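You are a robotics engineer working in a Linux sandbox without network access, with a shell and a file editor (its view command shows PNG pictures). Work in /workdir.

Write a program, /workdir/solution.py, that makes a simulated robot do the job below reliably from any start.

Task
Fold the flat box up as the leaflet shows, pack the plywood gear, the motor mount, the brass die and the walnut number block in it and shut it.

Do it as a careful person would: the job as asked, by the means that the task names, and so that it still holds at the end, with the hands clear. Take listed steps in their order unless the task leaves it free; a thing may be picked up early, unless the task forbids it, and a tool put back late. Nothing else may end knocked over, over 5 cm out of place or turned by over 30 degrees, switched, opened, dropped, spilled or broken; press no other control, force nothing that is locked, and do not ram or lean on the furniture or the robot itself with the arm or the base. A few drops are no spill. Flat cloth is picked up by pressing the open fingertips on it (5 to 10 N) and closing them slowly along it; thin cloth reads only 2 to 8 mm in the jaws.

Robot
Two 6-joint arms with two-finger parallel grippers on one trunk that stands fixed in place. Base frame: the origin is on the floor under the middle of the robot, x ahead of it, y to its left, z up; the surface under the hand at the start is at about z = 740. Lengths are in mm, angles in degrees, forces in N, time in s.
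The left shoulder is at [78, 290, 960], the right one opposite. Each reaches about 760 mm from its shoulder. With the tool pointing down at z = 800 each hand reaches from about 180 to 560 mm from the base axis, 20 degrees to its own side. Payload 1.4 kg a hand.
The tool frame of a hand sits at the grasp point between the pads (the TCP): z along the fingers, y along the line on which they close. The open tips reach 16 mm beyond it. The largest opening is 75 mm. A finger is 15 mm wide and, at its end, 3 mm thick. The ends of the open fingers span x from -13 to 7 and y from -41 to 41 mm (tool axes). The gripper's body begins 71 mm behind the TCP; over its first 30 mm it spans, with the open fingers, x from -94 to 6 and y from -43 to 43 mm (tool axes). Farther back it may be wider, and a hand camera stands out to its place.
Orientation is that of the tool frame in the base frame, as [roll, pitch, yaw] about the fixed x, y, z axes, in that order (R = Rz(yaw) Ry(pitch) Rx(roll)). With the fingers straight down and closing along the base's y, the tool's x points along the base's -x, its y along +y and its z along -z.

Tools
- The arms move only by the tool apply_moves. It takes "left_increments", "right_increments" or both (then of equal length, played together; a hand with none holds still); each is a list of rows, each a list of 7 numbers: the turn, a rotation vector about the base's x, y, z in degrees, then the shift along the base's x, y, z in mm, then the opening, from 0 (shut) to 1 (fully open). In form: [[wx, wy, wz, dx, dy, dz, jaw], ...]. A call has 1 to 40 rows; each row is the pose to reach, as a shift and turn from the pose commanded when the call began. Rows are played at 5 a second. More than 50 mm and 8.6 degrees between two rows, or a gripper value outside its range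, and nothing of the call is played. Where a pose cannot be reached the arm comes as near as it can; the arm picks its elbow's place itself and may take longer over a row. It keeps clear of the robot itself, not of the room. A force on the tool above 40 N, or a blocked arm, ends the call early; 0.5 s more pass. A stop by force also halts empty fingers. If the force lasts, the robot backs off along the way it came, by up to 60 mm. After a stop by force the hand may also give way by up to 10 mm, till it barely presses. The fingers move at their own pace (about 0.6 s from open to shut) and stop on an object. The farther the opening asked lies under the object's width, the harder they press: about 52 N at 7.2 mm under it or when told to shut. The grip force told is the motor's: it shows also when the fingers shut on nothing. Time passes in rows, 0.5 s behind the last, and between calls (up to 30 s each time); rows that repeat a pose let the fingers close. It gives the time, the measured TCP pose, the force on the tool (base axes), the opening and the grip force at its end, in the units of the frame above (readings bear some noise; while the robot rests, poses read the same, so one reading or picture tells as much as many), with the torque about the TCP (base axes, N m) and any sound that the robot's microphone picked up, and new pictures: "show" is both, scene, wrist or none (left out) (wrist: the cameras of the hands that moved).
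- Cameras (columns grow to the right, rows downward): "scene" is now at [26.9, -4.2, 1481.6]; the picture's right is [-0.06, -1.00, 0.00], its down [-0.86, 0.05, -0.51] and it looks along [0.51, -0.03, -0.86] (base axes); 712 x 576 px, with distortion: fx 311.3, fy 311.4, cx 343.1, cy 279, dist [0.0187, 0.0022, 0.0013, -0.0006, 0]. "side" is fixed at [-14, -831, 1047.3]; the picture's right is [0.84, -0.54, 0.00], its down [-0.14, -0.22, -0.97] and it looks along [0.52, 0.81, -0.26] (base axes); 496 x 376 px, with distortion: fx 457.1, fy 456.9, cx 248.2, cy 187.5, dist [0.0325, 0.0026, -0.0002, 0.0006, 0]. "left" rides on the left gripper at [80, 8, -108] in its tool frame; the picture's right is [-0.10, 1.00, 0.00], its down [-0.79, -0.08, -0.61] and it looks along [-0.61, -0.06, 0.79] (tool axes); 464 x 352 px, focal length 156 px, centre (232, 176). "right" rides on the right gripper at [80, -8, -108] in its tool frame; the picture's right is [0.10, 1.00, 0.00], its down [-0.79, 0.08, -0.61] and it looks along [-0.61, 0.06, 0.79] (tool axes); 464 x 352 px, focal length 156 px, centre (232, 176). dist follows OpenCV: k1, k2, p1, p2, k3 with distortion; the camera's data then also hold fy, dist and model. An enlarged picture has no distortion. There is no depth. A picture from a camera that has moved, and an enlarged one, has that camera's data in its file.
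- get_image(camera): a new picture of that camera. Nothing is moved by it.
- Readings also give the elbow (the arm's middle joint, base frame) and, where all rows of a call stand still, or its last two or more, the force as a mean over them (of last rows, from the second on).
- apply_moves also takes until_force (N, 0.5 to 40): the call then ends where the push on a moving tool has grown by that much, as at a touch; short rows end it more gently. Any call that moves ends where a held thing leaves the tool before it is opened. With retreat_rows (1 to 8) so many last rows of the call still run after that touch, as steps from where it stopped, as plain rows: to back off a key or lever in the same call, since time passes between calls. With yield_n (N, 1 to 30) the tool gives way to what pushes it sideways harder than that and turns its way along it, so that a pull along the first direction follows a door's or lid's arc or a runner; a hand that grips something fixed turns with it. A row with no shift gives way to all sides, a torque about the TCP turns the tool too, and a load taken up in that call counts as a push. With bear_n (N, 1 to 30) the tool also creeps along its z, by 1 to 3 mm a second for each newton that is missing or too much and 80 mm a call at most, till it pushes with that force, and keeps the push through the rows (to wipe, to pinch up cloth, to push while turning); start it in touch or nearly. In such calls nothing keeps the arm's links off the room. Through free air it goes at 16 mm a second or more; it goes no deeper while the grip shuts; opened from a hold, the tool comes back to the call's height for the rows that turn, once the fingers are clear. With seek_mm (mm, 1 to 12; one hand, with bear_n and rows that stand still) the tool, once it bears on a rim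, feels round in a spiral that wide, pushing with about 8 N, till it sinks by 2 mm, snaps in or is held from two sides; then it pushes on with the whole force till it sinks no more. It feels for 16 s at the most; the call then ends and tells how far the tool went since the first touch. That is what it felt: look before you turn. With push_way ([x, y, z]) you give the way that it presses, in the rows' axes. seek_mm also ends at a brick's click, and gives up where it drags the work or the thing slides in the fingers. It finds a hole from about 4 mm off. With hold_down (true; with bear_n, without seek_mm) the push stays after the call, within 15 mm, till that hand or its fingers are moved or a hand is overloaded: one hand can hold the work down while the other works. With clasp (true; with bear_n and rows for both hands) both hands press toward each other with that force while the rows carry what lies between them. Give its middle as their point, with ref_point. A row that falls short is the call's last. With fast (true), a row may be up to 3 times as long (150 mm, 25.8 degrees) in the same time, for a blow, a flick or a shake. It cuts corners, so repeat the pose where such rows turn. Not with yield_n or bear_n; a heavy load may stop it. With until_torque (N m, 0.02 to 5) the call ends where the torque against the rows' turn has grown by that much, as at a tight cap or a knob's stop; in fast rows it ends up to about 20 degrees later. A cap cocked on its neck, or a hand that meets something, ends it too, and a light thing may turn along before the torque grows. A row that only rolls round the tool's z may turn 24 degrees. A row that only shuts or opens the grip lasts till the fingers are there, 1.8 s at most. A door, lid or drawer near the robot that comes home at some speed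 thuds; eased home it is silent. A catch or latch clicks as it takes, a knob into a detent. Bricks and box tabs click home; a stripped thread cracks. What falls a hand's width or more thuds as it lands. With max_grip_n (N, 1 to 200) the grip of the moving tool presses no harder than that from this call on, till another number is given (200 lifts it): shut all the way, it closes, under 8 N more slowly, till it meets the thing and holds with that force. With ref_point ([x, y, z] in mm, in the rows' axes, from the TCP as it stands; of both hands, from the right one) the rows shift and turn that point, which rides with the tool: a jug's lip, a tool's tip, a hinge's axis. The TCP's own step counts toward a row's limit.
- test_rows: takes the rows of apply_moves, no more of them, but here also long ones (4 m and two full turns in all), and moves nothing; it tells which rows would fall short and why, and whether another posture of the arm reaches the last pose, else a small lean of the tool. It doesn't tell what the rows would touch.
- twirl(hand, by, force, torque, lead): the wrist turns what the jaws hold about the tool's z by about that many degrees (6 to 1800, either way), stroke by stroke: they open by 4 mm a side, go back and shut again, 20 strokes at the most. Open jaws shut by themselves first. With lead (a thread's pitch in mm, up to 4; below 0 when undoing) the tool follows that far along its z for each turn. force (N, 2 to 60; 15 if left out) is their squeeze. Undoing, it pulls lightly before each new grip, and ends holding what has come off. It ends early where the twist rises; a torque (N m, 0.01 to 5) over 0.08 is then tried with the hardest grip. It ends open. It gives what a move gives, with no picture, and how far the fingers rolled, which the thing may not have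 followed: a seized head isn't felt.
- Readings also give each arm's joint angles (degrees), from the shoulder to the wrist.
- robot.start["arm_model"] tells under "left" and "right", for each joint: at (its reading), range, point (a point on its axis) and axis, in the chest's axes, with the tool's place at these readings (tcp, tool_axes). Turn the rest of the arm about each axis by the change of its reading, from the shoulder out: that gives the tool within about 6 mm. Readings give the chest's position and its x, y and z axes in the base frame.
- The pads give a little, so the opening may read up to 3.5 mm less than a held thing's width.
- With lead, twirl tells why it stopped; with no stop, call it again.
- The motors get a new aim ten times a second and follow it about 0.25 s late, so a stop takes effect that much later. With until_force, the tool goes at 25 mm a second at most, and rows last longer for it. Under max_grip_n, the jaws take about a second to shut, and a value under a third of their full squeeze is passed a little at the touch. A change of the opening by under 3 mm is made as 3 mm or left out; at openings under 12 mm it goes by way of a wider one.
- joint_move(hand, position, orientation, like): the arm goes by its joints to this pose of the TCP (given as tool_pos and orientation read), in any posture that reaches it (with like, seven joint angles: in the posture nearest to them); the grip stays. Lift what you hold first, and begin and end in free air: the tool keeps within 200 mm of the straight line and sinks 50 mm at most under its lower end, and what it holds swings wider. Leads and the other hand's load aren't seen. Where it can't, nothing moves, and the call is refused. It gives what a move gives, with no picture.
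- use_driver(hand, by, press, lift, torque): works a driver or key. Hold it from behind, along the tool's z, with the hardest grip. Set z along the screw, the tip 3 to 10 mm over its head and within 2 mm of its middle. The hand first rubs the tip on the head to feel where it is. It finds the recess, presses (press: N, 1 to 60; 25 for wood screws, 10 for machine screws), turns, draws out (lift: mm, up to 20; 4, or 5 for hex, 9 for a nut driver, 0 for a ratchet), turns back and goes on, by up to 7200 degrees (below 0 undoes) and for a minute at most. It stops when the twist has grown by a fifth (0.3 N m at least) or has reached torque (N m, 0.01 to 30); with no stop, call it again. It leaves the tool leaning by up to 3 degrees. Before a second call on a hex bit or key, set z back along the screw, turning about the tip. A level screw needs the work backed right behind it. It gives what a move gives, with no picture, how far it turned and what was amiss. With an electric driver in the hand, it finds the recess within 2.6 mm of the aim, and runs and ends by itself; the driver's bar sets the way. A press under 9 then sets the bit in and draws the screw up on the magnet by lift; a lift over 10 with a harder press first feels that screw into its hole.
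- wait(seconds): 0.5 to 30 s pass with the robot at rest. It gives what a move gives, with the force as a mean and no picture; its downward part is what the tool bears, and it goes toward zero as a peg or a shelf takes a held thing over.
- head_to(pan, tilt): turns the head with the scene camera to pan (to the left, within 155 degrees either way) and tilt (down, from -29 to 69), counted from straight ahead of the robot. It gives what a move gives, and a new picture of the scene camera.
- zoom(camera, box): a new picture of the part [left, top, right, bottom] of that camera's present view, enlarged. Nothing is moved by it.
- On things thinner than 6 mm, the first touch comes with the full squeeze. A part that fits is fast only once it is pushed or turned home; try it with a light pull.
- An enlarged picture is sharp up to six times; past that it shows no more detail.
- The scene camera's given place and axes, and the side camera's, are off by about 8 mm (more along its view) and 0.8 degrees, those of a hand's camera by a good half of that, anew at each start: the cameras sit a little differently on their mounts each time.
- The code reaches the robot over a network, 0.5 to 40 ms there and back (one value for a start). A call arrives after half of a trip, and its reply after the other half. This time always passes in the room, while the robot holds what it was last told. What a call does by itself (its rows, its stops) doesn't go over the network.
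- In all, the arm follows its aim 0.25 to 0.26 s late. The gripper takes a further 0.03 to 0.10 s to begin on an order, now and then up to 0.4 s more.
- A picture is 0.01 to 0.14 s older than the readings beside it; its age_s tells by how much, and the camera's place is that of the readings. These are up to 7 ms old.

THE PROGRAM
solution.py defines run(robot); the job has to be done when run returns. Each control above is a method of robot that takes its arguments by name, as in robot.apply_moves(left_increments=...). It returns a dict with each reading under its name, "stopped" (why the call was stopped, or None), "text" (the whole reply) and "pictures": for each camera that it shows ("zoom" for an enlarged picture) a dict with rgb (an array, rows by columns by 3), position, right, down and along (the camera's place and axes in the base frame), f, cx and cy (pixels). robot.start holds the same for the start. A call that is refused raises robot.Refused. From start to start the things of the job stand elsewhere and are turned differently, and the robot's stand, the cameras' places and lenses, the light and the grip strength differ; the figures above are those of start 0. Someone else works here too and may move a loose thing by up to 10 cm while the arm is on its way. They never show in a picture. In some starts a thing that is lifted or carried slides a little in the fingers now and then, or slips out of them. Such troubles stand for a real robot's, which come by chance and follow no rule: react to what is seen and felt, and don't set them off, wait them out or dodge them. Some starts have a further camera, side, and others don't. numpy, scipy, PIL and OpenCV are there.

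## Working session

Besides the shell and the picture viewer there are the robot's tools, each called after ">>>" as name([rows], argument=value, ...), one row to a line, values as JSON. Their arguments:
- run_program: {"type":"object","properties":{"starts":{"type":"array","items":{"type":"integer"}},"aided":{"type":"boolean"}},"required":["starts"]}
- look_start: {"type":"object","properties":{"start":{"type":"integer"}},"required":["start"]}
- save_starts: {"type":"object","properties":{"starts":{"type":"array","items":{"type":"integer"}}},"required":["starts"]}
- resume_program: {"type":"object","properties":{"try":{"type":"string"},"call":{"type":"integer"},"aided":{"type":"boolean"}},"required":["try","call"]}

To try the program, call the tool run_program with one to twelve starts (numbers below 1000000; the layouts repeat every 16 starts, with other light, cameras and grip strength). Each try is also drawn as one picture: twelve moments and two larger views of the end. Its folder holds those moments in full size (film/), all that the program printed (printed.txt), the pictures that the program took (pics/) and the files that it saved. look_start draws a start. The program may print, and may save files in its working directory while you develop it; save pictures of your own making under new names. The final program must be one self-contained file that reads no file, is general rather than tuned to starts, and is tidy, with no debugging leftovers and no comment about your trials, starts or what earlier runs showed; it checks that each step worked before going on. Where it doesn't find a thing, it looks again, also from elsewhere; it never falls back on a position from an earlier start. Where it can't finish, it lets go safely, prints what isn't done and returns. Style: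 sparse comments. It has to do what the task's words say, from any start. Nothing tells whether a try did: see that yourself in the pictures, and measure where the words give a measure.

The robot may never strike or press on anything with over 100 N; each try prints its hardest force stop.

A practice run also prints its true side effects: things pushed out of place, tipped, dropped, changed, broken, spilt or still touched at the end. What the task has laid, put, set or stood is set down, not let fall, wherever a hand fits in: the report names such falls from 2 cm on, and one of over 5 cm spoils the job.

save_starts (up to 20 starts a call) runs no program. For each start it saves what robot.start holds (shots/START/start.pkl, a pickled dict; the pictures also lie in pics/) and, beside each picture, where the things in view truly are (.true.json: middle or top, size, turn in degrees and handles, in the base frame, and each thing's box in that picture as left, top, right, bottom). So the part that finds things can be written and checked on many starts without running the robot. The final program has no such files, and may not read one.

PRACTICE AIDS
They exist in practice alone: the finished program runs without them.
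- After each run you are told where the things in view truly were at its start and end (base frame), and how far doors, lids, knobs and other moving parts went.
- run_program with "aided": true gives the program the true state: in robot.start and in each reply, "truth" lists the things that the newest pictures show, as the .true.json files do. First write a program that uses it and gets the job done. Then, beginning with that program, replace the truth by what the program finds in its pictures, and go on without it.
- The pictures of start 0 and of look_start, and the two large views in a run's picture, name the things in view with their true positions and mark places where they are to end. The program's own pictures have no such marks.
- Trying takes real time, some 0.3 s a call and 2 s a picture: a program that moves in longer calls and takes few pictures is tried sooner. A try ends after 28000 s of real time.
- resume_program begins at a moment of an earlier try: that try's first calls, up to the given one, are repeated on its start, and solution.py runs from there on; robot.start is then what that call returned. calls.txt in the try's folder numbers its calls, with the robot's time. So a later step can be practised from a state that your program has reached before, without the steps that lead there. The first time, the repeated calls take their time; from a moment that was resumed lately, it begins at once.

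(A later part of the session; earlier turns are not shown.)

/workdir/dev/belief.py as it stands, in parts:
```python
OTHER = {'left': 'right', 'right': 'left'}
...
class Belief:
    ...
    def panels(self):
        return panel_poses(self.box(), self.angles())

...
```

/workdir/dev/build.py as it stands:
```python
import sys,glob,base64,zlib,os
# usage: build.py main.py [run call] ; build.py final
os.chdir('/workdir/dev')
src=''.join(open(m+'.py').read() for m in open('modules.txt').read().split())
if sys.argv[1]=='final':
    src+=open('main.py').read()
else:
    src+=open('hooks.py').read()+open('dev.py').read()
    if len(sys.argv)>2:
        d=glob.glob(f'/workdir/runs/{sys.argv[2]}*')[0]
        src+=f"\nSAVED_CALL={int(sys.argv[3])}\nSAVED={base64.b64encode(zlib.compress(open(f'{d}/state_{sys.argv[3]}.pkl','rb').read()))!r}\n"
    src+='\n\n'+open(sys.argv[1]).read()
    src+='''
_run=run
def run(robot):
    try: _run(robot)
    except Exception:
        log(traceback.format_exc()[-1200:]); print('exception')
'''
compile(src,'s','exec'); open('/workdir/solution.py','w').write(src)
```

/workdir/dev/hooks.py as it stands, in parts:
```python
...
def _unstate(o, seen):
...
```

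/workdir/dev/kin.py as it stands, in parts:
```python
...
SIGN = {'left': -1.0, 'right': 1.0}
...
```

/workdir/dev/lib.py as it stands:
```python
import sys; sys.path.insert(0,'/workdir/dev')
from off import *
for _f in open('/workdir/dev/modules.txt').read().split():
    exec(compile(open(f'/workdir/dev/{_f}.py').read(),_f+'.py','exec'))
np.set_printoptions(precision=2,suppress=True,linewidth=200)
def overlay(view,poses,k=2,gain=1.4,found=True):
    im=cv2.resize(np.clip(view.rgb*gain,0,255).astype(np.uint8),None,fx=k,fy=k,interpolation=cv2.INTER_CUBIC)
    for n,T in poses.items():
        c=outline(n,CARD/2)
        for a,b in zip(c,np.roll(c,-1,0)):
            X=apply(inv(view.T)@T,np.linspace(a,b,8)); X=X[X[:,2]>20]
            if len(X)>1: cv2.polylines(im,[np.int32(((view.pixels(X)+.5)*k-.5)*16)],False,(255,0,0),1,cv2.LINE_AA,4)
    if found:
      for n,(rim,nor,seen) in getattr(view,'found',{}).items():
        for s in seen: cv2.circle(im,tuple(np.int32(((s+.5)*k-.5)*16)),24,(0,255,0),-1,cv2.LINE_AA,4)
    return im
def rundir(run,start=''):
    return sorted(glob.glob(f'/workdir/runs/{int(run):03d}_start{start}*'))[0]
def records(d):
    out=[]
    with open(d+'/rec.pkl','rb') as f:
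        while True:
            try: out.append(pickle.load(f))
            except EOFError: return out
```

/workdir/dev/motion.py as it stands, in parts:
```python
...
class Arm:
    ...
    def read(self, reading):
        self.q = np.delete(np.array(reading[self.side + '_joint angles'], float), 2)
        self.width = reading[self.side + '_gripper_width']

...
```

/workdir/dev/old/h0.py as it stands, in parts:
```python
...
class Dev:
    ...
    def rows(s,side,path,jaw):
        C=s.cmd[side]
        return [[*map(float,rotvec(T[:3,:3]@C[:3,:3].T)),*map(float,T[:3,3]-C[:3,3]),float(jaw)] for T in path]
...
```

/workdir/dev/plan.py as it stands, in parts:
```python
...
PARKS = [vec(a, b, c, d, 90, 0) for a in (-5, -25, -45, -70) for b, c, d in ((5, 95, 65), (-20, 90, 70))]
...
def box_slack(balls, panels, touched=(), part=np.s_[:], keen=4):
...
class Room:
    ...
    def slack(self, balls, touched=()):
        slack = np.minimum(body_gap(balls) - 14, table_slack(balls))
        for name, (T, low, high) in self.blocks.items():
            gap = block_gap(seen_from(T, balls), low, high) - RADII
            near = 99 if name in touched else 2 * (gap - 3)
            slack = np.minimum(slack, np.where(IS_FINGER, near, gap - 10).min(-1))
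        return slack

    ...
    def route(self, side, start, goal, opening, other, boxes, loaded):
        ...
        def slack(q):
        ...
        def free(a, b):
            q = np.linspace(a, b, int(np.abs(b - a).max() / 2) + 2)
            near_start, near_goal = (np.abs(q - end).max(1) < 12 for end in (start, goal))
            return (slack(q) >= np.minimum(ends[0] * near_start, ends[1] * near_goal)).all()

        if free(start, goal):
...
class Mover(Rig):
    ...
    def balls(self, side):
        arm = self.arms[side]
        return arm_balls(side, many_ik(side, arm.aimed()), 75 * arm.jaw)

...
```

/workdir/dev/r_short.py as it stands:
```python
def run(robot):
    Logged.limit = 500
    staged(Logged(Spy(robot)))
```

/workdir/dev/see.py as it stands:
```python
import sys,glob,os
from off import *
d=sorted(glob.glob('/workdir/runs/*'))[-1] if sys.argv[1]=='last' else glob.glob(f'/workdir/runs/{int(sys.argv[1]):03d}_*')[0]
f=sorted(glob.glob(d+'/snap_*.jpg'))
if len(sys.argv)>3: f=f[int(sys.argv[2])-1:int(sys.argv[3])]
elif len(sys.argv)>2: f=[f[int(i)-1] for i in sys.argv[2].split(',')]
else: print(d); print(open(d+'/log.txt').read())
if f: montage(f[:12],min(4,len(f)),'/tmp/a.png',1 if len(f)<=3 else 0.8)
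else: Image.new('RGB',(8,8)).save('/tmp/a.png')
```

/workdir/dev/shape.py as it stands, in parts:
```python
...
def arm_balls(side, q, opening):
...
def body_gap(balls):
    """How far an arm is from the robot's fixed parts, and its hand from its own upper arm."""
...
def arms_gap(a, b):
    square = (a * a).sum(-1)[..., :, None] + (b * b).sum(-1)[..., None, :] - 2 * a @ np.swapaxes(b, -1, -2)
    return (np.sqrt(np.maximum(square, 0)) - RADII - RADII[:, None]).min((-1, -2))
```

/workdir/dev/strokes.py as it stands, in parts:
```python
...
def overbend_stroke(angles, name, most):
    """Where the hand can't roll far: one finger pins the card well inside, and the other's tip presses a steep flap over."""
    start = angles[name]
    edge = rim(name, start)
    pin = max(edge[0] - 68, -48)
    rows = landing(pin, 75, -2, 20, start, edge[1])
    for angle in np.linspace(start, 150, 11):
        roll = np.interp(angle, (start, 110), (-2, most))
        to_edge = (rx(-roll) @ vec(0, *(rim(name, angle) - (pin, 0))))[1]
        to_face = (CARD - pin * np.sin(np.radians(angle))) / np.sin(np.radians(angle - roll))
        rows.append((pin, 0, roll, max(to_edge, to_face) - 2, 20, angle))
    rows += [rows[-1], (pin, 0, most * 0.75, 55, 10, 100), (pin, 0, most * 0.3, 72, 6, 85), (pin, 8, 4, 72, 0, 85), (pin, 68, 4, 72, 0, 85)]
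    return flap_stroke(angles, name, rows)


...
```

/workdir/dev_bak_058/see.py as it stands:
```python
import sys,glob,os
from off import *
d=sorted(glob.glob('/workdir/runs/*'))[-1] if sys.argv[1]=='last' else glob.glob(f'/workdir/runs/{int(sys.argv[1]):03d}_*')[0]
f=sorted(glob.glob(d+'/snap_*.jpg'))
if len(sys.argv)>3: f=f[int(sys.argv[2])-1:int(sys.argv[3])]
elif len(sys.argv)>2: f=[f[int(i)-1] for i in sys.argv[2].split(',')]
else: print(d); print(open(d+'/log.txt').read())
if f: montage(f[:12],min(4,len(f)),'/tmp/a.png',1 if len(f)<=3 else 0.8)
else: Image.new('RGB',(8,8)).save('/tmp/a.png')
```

>>> resume_program(try="059_start24", call=81, aided=true)

```text
start 24: the program ran to its end; ended at 298 s after 30 calls; force stops 0; side effects: none; picture: runs/061_start24/film.png
truly, at the start (base frame, mm): flat box middle [261.0, 62.0, 741.0], turned -172.0 degrees; plywood gear middle [343.0, 376.0, 749.0], turned -27.0 degrees; flat box inside top [262.0, 61.0, 743.0], turned -172.0 degrees; motor mount middle [551.0, 526.0, 748.0], turned 84.0 degrees; brass die middle [356.0, 568.0, 748.0], turned -124.0 degrees; walnut number block middle [534.0, 392.0, 749.0], turned -13.0 degrees; flat box back wall middle [276.0, -44.0, 741.0], turned to -0.0 degrees (shut 90.0, open 0.0); flat box left side middle [372.0, 77.0, 741.0], turned to 0.0 degrees (shut 90.0, open 0.0); flat box right side middle [150.0, 47.0, 741.0], turned to -0.0 degrees (shut 90.0, open 0.0); flat box inner wall middle [239.0, 225.0, 741.0], turned to -0.0 degrees (shut 90.0, open 0.0); flat box left back ear middle [387.0, -28.0, 741.0], turned to 0.0 degrees (shut 90.0, open 0.0); flat box right back ear middle [165.0, -59.0, 741.0], turned to 0.0 degrees (shut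 90.0, open 0.0); flat box front wall middle [247.0, 169.0, 741.0], turned to -0.0 degrees (shut 90.0, open 0.0); flat box wall top middle [243.0, 197.0, 741.0], turned to -0.0 degrees (shut 90.0, open 0.0); flat box left front ear middle [358.0, 184.0, 741.0], turned to -0.0 degrees (shut 90.0, open 0.0); flat box lid middle [290.0, -145.0, 741.0], turned to 0.0 degrees (shut 90.0, open 0.0)
truly, at the end (base frame, mm): flat box middle [256.0, 57.0, 741.0], turned -172.0 degrees; plywood gear middle [343.0, 376.0, 749.0], turned -27.0 degrees; flat box inside top [256.0, 55.0, 743.0], turned -172.0 degrees; motor mount middle [551.0, 526.0, 748.0], turned 84.0 degrees; brass die middle [356.0, 568.0, 748.0], turned -124.0 degrees; walnut number block middle [534.0, 392.0, 749.0], turned -13.0 degrees; flat box left front ear middle [330.0, 176.0, 767.0], turned to -0.3 degrees (shut 90.0, open 0.0); flat box inner wall middle [233.0, 220.0, 742.0], turned to -0.0 degrees (shut 90.0, open 0.0); carriage middle [255.0, 485.0, 754.0], turned -79.0 degrees; flat box wall top middle [237.0, 192.0, 742.0], turned to -0.1 degrees (shut 90.0, open 0.0); flat box front wall middle [241.0, 163.0, 742.0], turned to 0.1 degrees (shut 90.0, open 0.0); flat box left side middle [345.0, 70.0, 767.0], turned to 81.6 degrees (shut 90.0, open 0.0); flat box left lid wing middle [386.0, -139.0, 742.0], turned to 0.4 degrees (shut 90.0, open 0.0); box leaflet middle [673.0, 98.0, 873.0], turned -97.0 degrees; flat box right front ear middle [130.0, 148.0, 742.0], turned to 0.1 degrees (shut 90.0, open 0.0); flat box left back ear middle [360.0, -36.0, 767.0], turned to -0.3 degrees (shut 90.0, open 0.0)
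truly, parts that move: flat box back wall turns from 90 (shut) to 0 (open) degrees: -0 at the start, -0 to 0.3 on the way, 0 at the end; flat box left side turns from 90 (shut) to 0 (open) degrees: 0 at the start, 0 to 137.7 on the way, 81.6 at the end; flat box right side turns from 90 (shut) to 0 (open) degrees: -0 at the start, -0.1 to 0.1 on the way, 0.1 at the end; flat box inner wall turns from 90 (shut) to 0 (open) degrees: -0 at the start, -0 to -0 on the way, -0 at the end; flat box left back ear turns from 90 (shut) to 0 (open) degrees: 0 at the start, -6.3 to 0.1 on the way, -0.3 at the end; flat box right back ear turns from 90 (shut) to 0 (open) degrees: 0 at the start, 0 to 0.5 on the way, 0.5 at the end; flat box front wall turns from 90 (shut) to 0 (open) degrees: -0 at the start, -0 to 0.4 on the way, 0.1 at the end; flat box wall top turns from 90 (shut) to 0 (open) degrees: -0 at the start, -0.1 to -0 on the way, -0.1 at the end
```

```bash
cd /workdir/dev; python3 see.py 61
```

```text
/workdir/runs/061_start24
[82 t226 w234] s0 left 16 16
115.4 2.2 0.0 50.7
    m92 g0 box 248,58,98 e-5,2,0.3 | s- 67/68
[94 t246 w279] s0 left 11 11
137.3 29.8 28.979043174385623 4.3
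    m102 g0 box 250,58,98 e-6,1,0.1 | s- 81/82
[104 t270 w325] s0 carry [380. -60.] 80.0 right 14 11
    MISHAP there is no free way for the right hand ['carry', 'carry', 'arrive', 'go']
    m106 g0 box 250,58,98 e-6,1,0.1 | 
[108 t279 w352] s0 carry [360. -20.] 50.0 right 15 11
    MISHAP there is no free way for the right hand ['carry', 'carry', 'arrive', 'go']
    m109 g0 box 250,58,98 e-6,1,0.1 | 
```

View /tmp/a.png

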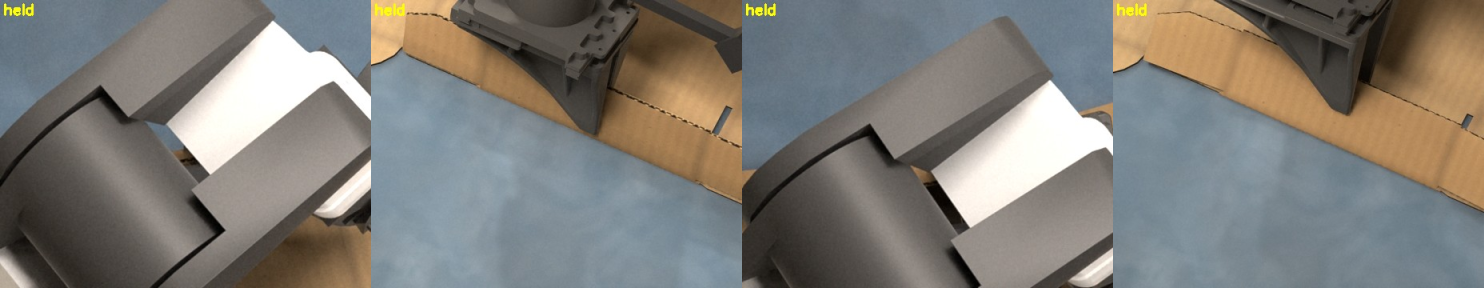

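```bash
cd /workdir/dev; cat > olib.py <<'EOF'
from lib import *
import os
os.chdir('/tmp')
exec(open('/workdir/dev/hooks.py').read()); exec(open('/workdir/dev/dev.py').read())
def load(d,call):
    d=glob.glob(f'/workdir/runs/{d}*')[0]
    w=_unstate(pickle.load(open(f'{d}/state_{call}.pkl','rb')),{}); w.views=[]
    return w
EOF
cat > t2.py <<'EOF'
from olib import *
w=load('061',106)
for s in SIGN:
    a=w.arms[s]; b=w.balls(s); print(s,a.q,a.aim,body_gap(b),w.room.slack(b),box_slack(b,w.belief.panels(),keen=.7),arms_gap(b,w.balls(OTHER[s])))
for q in PARKS:
    b=arm_balls('right',q,75); print(q,body_gap(b),w.room.slack(b))
EOF
python3 t2.py
```

```text
left [-5.7  5.9 92.7 66.4 88.9  0.8] [-5.3  6.2 92.6 66.2 89.3  0.8] 104.07993576106341 90.07993576106341 99.0 440.67466138696386
right [  3.   57.7  18.5  66.5  67.2 -23.7] [ 13.1  77.9  13.8  87.6  93.5 -28.1] 92.61631809722402 23.328255092172924 80.01933034570236 440.67466138696386
[-5.  5. 95. 65. 90.  0.] 104.07990940190916 90.07990940190916
[ -5. -20.  90.  70.  90.   0.] 97.12211161035307 83.12211161035307
[-25.   5.  95.  65.  90.   0.] 104.07990940190913 90.07990940190913
[-25. -20.  90.  70.  90.   0.] 97.12211161035304 83.12211161035304
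[-45.   5.  95.  65.  90.   0.] 104.07990940190928 90.07990940190928
[-45. -20.  90.  70.  90.   0.] 97.12211161035307 83.12211161035307
[-70.   5.  95.  65.  90.   0.] 104.0799094019091 90.0799094019091
[-70. -20.  90.  70.  90.   0.] 97.12211161035313 83.12211161035313
```

```bash
cd /workdir/dev; python3 - <<'EOF'
s=open('strokes.py').read()
s=s.replace("        rows.append((pin, 0, roll, max(to_edge, to_face) - 2, 20, angle))","        rows.append((pin, 0, roll, max(to_edge, to_face) - np.interp(angle, (110, 150), (2, 5)), 20, angle))")
open('strokes.py','w').write(s)
s=open('plan.py').read()
s=s.replace('''            near_start, near_goal = (np.abs(q - end).max(1) < 12 for end in (start, goal))
            return (slack(q) >= np.minimum(ends[0] * near_start, ends[1] * near_goal)).all()
''','''            floors = [least + 2 * np.maximum(np.abs(q - end).max(1) - 9, 0) for end, least in zip((start, goal), ends)]
            return (slack(q) >= np.minimum(np.minimum(*floors), 0)).all()
''')
open('plan.py','w').write(s)
EOF
sed -i 's/Logged.limit = 500/Logged.limit = 800/' r_short.py; python3 build.py r_short.py; export OMP_NUM_THREADS=1 OPENBLAS_NUM_THREADS=1; (python3 dry.py 7 9 3 2 0 4 1 14 > /tmp/dry_a.txt 2>&1 &) ; (python3 dry.py 10 11 12 13 15 5 6 8 > /tmp/dry_b.txt 2>&1 &)
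```

```text
(no output)
```

>>> run_program(starts=[24,30,22], aided=true)

```text
start 24: the program ran to its end; ended at 546 s after 215 calls; force stops 1, the hardest at 40 N; side effects: none; picture: runs/062_start24/film.png
truly, at the start (base frame, mm): flat box middle [261.0, 62.0, 741.0], turned -172.0 degrees; plywood gear middle [343.0, 376.0, 749.0], turned -27.0 degrees; flat box inside top [262.0, 61.0, 743.0], turned -172.0 degrees; motor mount middle [551.0, 526.0, 748.0], turned 84.0 degrees; brass die middle [356.0, 568.0, 748.0], turned -124.0 degrees; walnut number block middle [534.0, 392.0, 749.0], turned -13.0 degrees; flat box back wall middle [276.0, -44.0, 741.0], turned to -0.0 degrees (shut 90.0, open 0.0); flat box left side middle [372.0, 77.0, 741.0], turned to 0.0 degrees (shut 90.0, open 0.0); flat box right side middle [150.0, 47.0, 741.0], turned to -0.0 degrees (shut 90.0, open 0.0); flat box inner wall middle [239.0, 225.0, 741.0], turned to -0.0 degrees (shut 90.0, open 0.0); flat box left back ear middle [387.0, -28.0, 741.0], turned to 0.0 degrees (shut 90.0, open 0.0); flat box right back ear middle [165.0, -59.0, 741.0], turned to 0.0 degrees (shut 90.0, open 0.0); flat box front wall middle [247.0, 169.0, 741.0], turned to -0.0 degrees (shut 90.0, open 0.0); flat box wall top middle [243.0, 197.0, 741.0], turned to -0.0 degrees (shut 90.0, open 0.0); flat box left front ear middle [358.0, 184.0, 741.0], turned to -0.0 degrees (shut 90.0, open 0.0); flat box lid middle [290.0, -145.0, 741.0], turned to 0.0 degrees (shut 90.0, open 0.0)
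truly, at the end (base frame, mm): flat box middle [407.0, -10.0, 742.0], turned -175.0 degrees; plywood gear middle [343.0, 376.0, 749.0], turned -27.0 degrees; flat box inside top [407.0, -12.0, 743.0], turned -175.0 degrees; motor mount middle [551.0, 526.0, 748.0], turned 84.0 degrees; brass die middle [356.0, 568.0, 748.0], turned -124.0 degrees; walnut number block middle [534.0, 392.0, 749.0], turned -13.0 degrees; flat box inner wall middle [394.0, 154.0, 745.0], turned to 5.8 degrees (shut 90.0, open 0.0); flat box wall top middle [396.0, 126.0, 742.0], turned to 1.1 degrees (shut 90.0, open 0.0); flat box front wall middle [398.0, 97.0, 742.0], turned to -0.2 degrees (shut 90.0, open 0.0); flat box right front ear middle [307.0, 90.0, 767.0], turned to -0.0 degrees (shut 90.0, open 0.0); flat box left front ear middle [490.0, 105.0, 767.0], turned to -7.0 degrees (shut 90.0, open 0.0); flat box right side middle [316.0, -17.0, 767.0], turned to 78.2 degrees (shut 90.0, open 0.0); flat box left side middle [495.0, -3.0, 767.0], turned to 85.9 degrees (shut 90.0, open 0.0); flat box lid flap middle [432.0, -316.0, 742.0], turned to 0.0 degrees (shut 90.0, open 0.0); flat box back wall middle [416.0, -117.0, 741.0], turned to 0.0 degrees (shut 90.0, open 0.0); flat box right lid wing middle [323.0, -230.0, 742.0], turned to 1.2 degrees (shut 90.0, open 0.0)
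truly, parts that move: flat box back wall turns from 90 (shut) to 0 (open) degrees: -0 at the start, -0 to 3.3 on the way, 0 at the end; flat box left side turns from 90 (shut) to 0 (open) degrees: 0 at the start, 0 to 145.6 on the way, 85.9 at the end; flat box right side turns from 90 (shut) to 0 (open) degrees: -0 at the start, -0 to 132.9 on the way, 78.2 at the end; flat box inner wall turns from 90 (shut) to 0 (open) degrees: -0 at the start, -0.1 to 5.8 on the way, 5.8 at the end; flat box left back ear turns from 90 (shut) to 0 (open) degrees: 0 at the start, -21.9 to 0.6 on the way, -7.2 at the end; flat box right back ear turns from 90 (shut) to 0 (open) degrees: 0 at the start, 0 to 1.6 on the way, 0 at the end; flat box front wall turns from 90 (shut) to 0 (open) degrees: -0 at the start, -0.2 to 1 on the way, -0.2 at the end; flat box wall top turns from 90 (shut) to 0 (open) degrees: -0 at the start, -0.1 to 1.1 on the way, 1.1 at the end
exception

start 30: the program ran to its end; ended at 549 s after 244 calls; force stops 0; side effects: none; picture: runs/062_start30/film.png
truly, at the start (base frame, mm): flat box middle [325.0, -154.0, 741.0], turned 123.0 degrees; plywood gear middle [702.0, 155.0, 749.0], turned 101.0 degrees; flat box inside top [324.0, -155.0, 743.0], turned 123.0 degrees; motor mount middle [558.0, -33.0, 748.0], turned 109.0 degrees; brass die middle [504.0, 60.0, 748.0], turned 18.0 degrees; walnut number block middle [713.0, -9.0, 749.0], turned 27.0 degrees; flat box back wall middle [236.0, -213.0, 741.0], turned to -0.0 degrees (shut 90.0, open 0.0); flat box right side middle [264.0, -60.0, 741.0], turned to -0.0 degrees (shut 90.0, open 0.0); flat box right back ear middle [175.0, -119.0, 741.0], turned to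 0.0 degrees (shut 90.0, open 0.0); flat box front wall middle [415.0, -96.0, 741.0], turned to -0.0 degrees (shut 90.0, open 0.0); flat box left side middle [387.0, -248.0, 741.0], turned to 0.0 degrees (shut 90.0, open 0.0); flat box left back ear middle [297.0, -306.0, 741.0], turned to 0.0 degrees (shut 90.0, open 0.0); flat box wall top middle [439.0, -80.0, 741.0], turned to -0.0 degrees (shut 90.0, open 0.0); flat box right front ear middle [354.0, -2.0, 741.0], turned to -0.0 degrees (shut 90.0, open 0.0); flat box left front ear middle [477.0, -189.0, 741.0], turned to -0.0 degrees (shut 90.0, open 0.0); flat box inner wall middle [463.0, -64.0, 741.0], turned to -0.0 degrees (shut 90.0, open 0.0)
truly, at the end (base frame, mm): flat box middle [379.0, -123.0, 741.0], turned 130.0 degrees; plywood gear middle [680.0, 159.0, 749.0], turned 101.0 degrees; flat box inside top [377.0, -124.0, 743.0], turned 130.0 degrees; motor mount middle [366.0, -559.0, 748.0], turned 123.0 degrees; brass die middle [559.0, -239.0, 748.0], turned 41.0 degrees; walnut number block middle [622.0, -146.0, 749.0], turned 35.0 degrees; flat box left side middle [436.0, -191.0, 767.0], turned to 84.3 degrees (shut 90.0, open 0.0); flat box left back ear middle [354.0, -260.0, 767.0], turned to -1.2 degrees (shut 90.0, open 0.0); flat box left front ear middle [519.0, -123.0, 767.0], turned to -1.1 degrees (shut 90.0, open 0.0); flat box back wall middle [296.0, -191.0, 742.0], turned to 0.0 degrees (shut 90.0, open 0.0); flat box front wall middle [461.0, -54.0, 742.0], turned to 0.1 degrees (shut 90.0, open 0.0); flat box wall top middle [483.0, -36.0, 742.0], turned to 2.5 degrees (shut 90.0, open 0.0); flat box right side middle [321.0, -54.0, 767.0], turned to 82.1 degrees (shut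 90.0, open 0.0); flat box inner wall middle [504.0, -19.0, 752.0], turned to 19.8 degrees (shut 90.0, open 0.0); flat box right back ear middle [239.0, -122.0, 767.0], turned to 0.0 degrees (shut 90.0, open 0.0); flat box right front ear middle [404.0, 15.0, 767.0], turned to 0.0 degrees (shut 90.0, open 0.0)
truly, parts that move: flat box back wall turns from 90 (shut) to 0 (open) degrees: -0 at the start, -0 to 0.2 on the way, 0 at the end; flat box right side turns from 90 (shut) to 0 (open) degrees: -0 at the start, -0 to 140.8 on the way, 82.1 at the end; flat box right back ear turns from 90 (shut) to 0 (open) degrees: 0 at the start, -9.8 to 0.4 on the way, 0 at the end; flat box front wall turns from 90 (shut) to 0 (open) degrees: -0 at the start, -1.5 to 0.4 on the way, 0.1 at the end; flat box left side turns from 90 (shut) to 0 (open) degrees: 0 at the start, 0 to 142 on the way, 84.3 at the end; flat box left back ear turns from 90 (shut) to 0 (open) degrees: 0 at the start, -12.3 to 0.1 on the way, -1.2 at the end; flat box wall top turns from 90 (shut) to 0 (open) degrees: -0 at the start, -1.9 to 10.3 on the way, 2.5 at the end; flat box right front ear turns from 90 (shut) to 0 (open) degrees: -0 at the start, -9.6 to -0 on the way, 0 at the end
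exception

start 22: the program ran to its end; ended at 542 s after 215 calls; force stops 0; side effects: none; picture: runs/062_start22/film.png
truly, at the start (base frame, mm): flat box middle [341.0, -128.0, 741.0], turned 126.0 degrees; plywood gear middle [436.0, 114.0, 749.0], turned -122.0 degrees; flat box inside top [340.0, -129.0, 743.0], turned 126.0 degrees; motor mount middle [688.0, 167.0, 748.0], turned 15.0 degrees; brass die middle [526.0, 166.0, 748.0], turned 120.0 degrees; walnut number block middle [611.0, 50.0, 749.0], turned 145.0 degrees; flat box right side middle [276.0, -37.0, 741.0], turned to 0.0 degrees (shut 90.0, open 0.0); flat box right back ear middle [190.0, -99.0, 741.0], turned to 0.0 degrees (shut 90.0, open 0.0); flat box right front ear middle [364.0, 25.0, 741.0], turned to -0.0 degrees (shut 90.0, open 0.0); flat box back wall middle [254.0, -191.0, 741.0], turned to -0.0 degrees (shut 90.0, open 0.0); flat box right lid wing middle [109.0, -169.0, 741.0], turned to 0.0 degrees (shut 90.0, open 0.0); flat box front wall middle [429.0, -66.0, 741.0], turned to -0.0 degrees (shut 90.0, open 0.0); flat box lid middle [171.0, -250.0, 741.0], turned to 0.0 degrees (shut 90.0, open 0.0); flat box left side middle [407.0, -220.0, 741.0], turned to 0.0 degrees (shut 90.0, open 0.0); flat box wall top middle [452.0, -49.0, 741.0], turned to -0.0 degrees (shut 90.0, open 0.0); flat box left back ear middle [320.0, -281.0, 741.0], turned to 0.0 degrees (shut 90.0, open 0.0)
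truly, at the end (base frame, mm): flat box middle [371.0, -33.0, 741.0], turned 134.0 degrees; plywood gear middle [262.0, -459.0, 749.0], turned -137.0 degrees; flat box inside top [370.0, -34.0, 743.0], turned 134.0 degrees; motor mount middle [614.0, 350.0, 748.0], turned 36.0 degrees; brass die middle [322.0, -542.0, 748.0], turned 84.0 degrees; walnut number block middle [377.0, -609.0, 749.0], turned 125.0 degrees; flat box right front ear middle [386.0, 68.0, 772.0], turned to 85.0 degrees (shut 90.0, open 0.0); flat box left back ear middle [358.0, -135.0, 773.0], turned to 86.6 degrees (shut 90.0, open 0.0); flat box back wall middle [294.0, -108.0, 742.0], turned to 0.1 degrees (shut 90.0, open 0.0); flat box front wall middle [448.0, 41.0, 742.0], turned to 0.2 degrees (shut 90.0, open 0.0); flat box wall top middle [469.0, 61.0, 742.0], turned to 3.5 degrees (shut 90.0, open 0.0); flat box inner wall middle [488.0, 80.0, 751.0], turned to 17.1 degrees (shut 90.0, open 0.0); flat box left side middle [435.0, -100.0, 766.0], turned to 76.5 degrees (shut 90.0, open 0.0); flat box right back ear middle [231.0, -41.0, 767.0], turned to 0.0 degrees (shut 90.0, open 0.0); flat box right side middle [308.0, 33.0, 767.0], turned to 79.2 degrees (shut 90.0, open 0.0); flat box left front ear middle [513.0, -26.0, 766.0], turned to -1.0 degrees (shut 90.0, open 0.0)
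truly, parts that move: flat box right side turns from 90 (shut) to 0 (open) degrees: 0 at the start, 0 to 141.6 on the way, 79.2 at the end; flat box right back ear turns from 90 (shut) to 0 (open) degrees: 0 at the start, -11.5 to 0.3 on the way, 0 at the end; flat box right front ear turns from 90 (shut) to 0 (open) degrees: -0 at the start, -11.3 to 146 on the way, 85 at the end; flat box back wall turns from 90 (shut) to 0 (open) degrees: -0 at the start, -0 to 0.2 on the way, 0.1 at the end; flat box right lid wing turns from 90 (shut) to 0 (open) degrees: 0 at the start, 0 to 0.2 on the way, 0.2 at the end; flat box front wall turns from 90 (shut) to 0 (open) degrees: -0 at the start, -0.4 to 0.5 on the way, 0.2 at the end; flat box lid turns from 90 (shut) to 0 (open) degrees: 0 at the start, -0.1 to 0 on the way, -0.1 at the end; flat box left side turns from 90 (shut) to 0 (open) degrees: 0 at the start, 0 to 136 on the way, 76.5 at the end
exception
```

```bash
cd /workdir; ls dev; wc -l dev/*.py | tail -40; cat /tmp/dry_a.txt | cut -c1-200 | tail -40; cat /tmp/dry_b.txt | cut -c1-200 | tail -40
```

```text
belief.py
build.py
dev.py
dry.py
e1.py
e2.py
fold.py
hooks.py
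kin.py
lib.py
main.py
model.py
modules.txt
motion.py
off.py
old
olib.py
pack.py
plan.py
planview.py
r_all.py
r_short.py
see.py
shape.py
strokes.py
survey.py
t2.py
vision.py
watch.py
   123 dev/belief.py
    20 dev/build.py
   133 dev/dev.py
    87 dev/dry.py
    27 dev/e1.py
    22 dev/e2.py
   245 dev/fold.py
   107 dev/hooks.py
   102 dev/kin.py
    24 dev/lib.py
    13 dev/main.py
    96 dev/model.py
   192 dev/motion.py
    33 dev/off.py
     8 dev/olib.py
   284 dev/pack.py
   266 dev/plan.py
    18 dev/planview.py
     2 dev/r_all.py
     3 dev/r_short.py
     9 dev/see.py
   134 dev/shape.py
   260 dev/strokes.py
   126 dev/survey.py
     6 dev/t2.py
   205 dev/vision.py
   251 dev/watch.py
  2796 total
== 7 [ 292. -309.   25.]
   places 122s [(197, 19), (196, 19), (184, 19), (130, 12)]
   ('none of', [('roll', 'front')]) 1s 259
   places 124s [(111, 10), (109, 10), (109, 10), (107, 10)]
   drR14 mountR-10>(562,-280) drR10 drR12 gearR-9>(324,-574) CARRYR16(360,-100,86) prR-5 beR-8 prR15 beR14 prL-1 swR31 swR29 swL31 swL24 CARRYR16(360,-80,86) roL13 prR16 beR14 prR6 beR4 prR16 beR12 li
   robot 593 s, 201 calls, cpu 334 s
== 9 [ 325. -293.   60.]
   places 91s [(197, 19), (184, 19), (130, 12), (130, 12)]
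   ('none of', [('roll', 'front')]) 1s 255
   places 63s [(109, 10), (93, 10), (46, 3), (46, 3)]
   mountR11>(282,-672) dieR9>(590,-196) blockL9>(576,28) CARRYR16(360,-100,86) prR-5 beR-8 prR15 beR14 prL-1 swR31 swR28 swL31 swL24 CARRYR16(360,-100,86) roL8 prR16 beR14 prR5 beR3 prR15 beR12 liR25 
   robot 570 s, 195 calls, cpu 206 s
== 3 [ 339. -207.   57.]
   places 73s [(127, 12), (95, 10), (95, 9), (93, 9)]
   ('none of', [('sweep', 'back_ear+')]) 3s 250
   places 59s [(117, 11), (54, 4), (26, 2), (26, 1)]
   gearR12>(268,-602) mountR9>(310,-700) blockL7>(548,70) CARRYR16(360,-120,74) prR12 beR2 prR16 beR14 prR2 swR29 swL31 swL21 CARRYR16(320,-60,98) swR31 roL2 prR16 beR14 prR2 beR2 prR16 beR8 liR23 swR
   robot 638 s, 202 calls, cpu 194 s
== 2 [ 268. -203.   70.]
   places 53s [(194, 19), (130, 12), (90, 9), (59, 5)]
   ('none of', [('prise', 'wing+')]) 1s 370
   places 15s [(66, 5), (65, 5), (63, 5), (51, 5)]
   gearR8>(296,-588) mountR-6>(576,-112) drL11 blockL-11>(604,14) CARRYR15(380,-60,74) prR12 beR6 prR13 beR12 prL3 swR16 swR28 swL31 swL23 roL20 prR14 beR11 prR15 beR12 blockL-8>(422,154) CARRYL16(400
   robot 631 s, 218 calls, cpu 138 s
== 0 [368. -81.  68.]
== 10 [ 323. -173.   48.]
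   places 98s [(200, 19), (193, 19), (129, 12), (96, 9)]
   ('none of', [('prise', 'wing+')]) 0s 367
   places 19s [(66, 5), (66, 5), (65, 5), (63, 5)]
   drR13 drR14 mountR-10>(576,-210) drL13 drL13 drL15 drL15 gearL5>(534,266) CARRYR16(380,-80,74) prR13 beR7 prR15 beR13 prL0 swR20 swR28 swL31 swL22 roL18 prR13 beR14 prR14 beR9 CARRYL16(400,-20,80) 
   robot 597 s, 205 calls, cpu 196 s
== 11 [ 455. -164.   59.]
   places 122s [(198, 19), (196, 19), (196, 19), (194, 19)]
   dieL14>(296,182) CARRYR16(400,-60,80) prR10 beR7 prR11 beR10 prL1 swR31 swR29 swL31 swL23 roL11 prR16 beR14 prR10 beR5 prR16 beR12 liR22 swR21 pkL14/12 pkL11/9 pkL6/9 pkL5/6 shR27
   robot 499 s, 170 calls, cpu 163 s
== 12 [ 261. -146.   48.]
   places 79s [(200, 19), (130, 12), (129, 12), (101, 9)]
   ('none of', [('prise', 'side+')]) 1s 101
   places 99s [(180, 17), (109, 10), (109, 10), (81, 7)]
   ('none of', [('roll', 'front')]) 1s 256
   places 42s [(110, 10), (103, 10), (42, 3)]
   TROUBLE the motor mount can not be reached
   blockR9>(562,-168) gearL7>(576,84) dieL-10>(562,266) CARRYR15(360,-40,86) prR13 beR12 CARRYR16(360,-40,86) prR-5 beL-8 prL4 swR30 swR26 swL31 swL26 CARRYR16(360,-40,86) roL7 prR16 beR10 prR7 beR4 p
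   robot 534 s, 178 calls, cpu 277 s
== 13 [ 333. -137.   26.]
   places 58s [(199, 19), (199, 19), (193, 19), (192, 19)]
   ('none of', [('prise', 'wing+')]) 0s 373
   places 22s [(65, 5), (65, 5), (59, 5), (51, 5)]
   blockL10>(534,252) drL14 mountL-11>(604,336) drR2 dieR-9>(282,-574) CARRYR15(400,0,74) prR11 beR5 prR10 beR9 prL4 swR30 swR26 swL31 swL22 roL16 prR15 beR6 prR16 beR13 CARRYL16(420,0,68) prR8 beR7 l
   robot 606 s, 202 calls, cpu 146 s
== 15 [ 345. -180.   22.]
   places 60s [(198, 19), (198, 19), (196, 19), (196, 19)]
   ('none of', [('prise', 'wing+')]) 0s 355
   places 13s [(66, 5), (66, 5), (66, 5), (65, 5)]
   gearL9>(520,182) dieR-9>(576,-238) drL5 drL7 drL10 drL11 drL13 drL14 CARRYR15(400,-60,74) prR12 beR6 prR12 beR11 prL2 swR30 swR28 swL31 swL21 roL17 prR15 beR13 prR15 beR12 CARRYL16(400,-60,80) prR1
   robot 589 s, 208 calls, cpu 121 s
```

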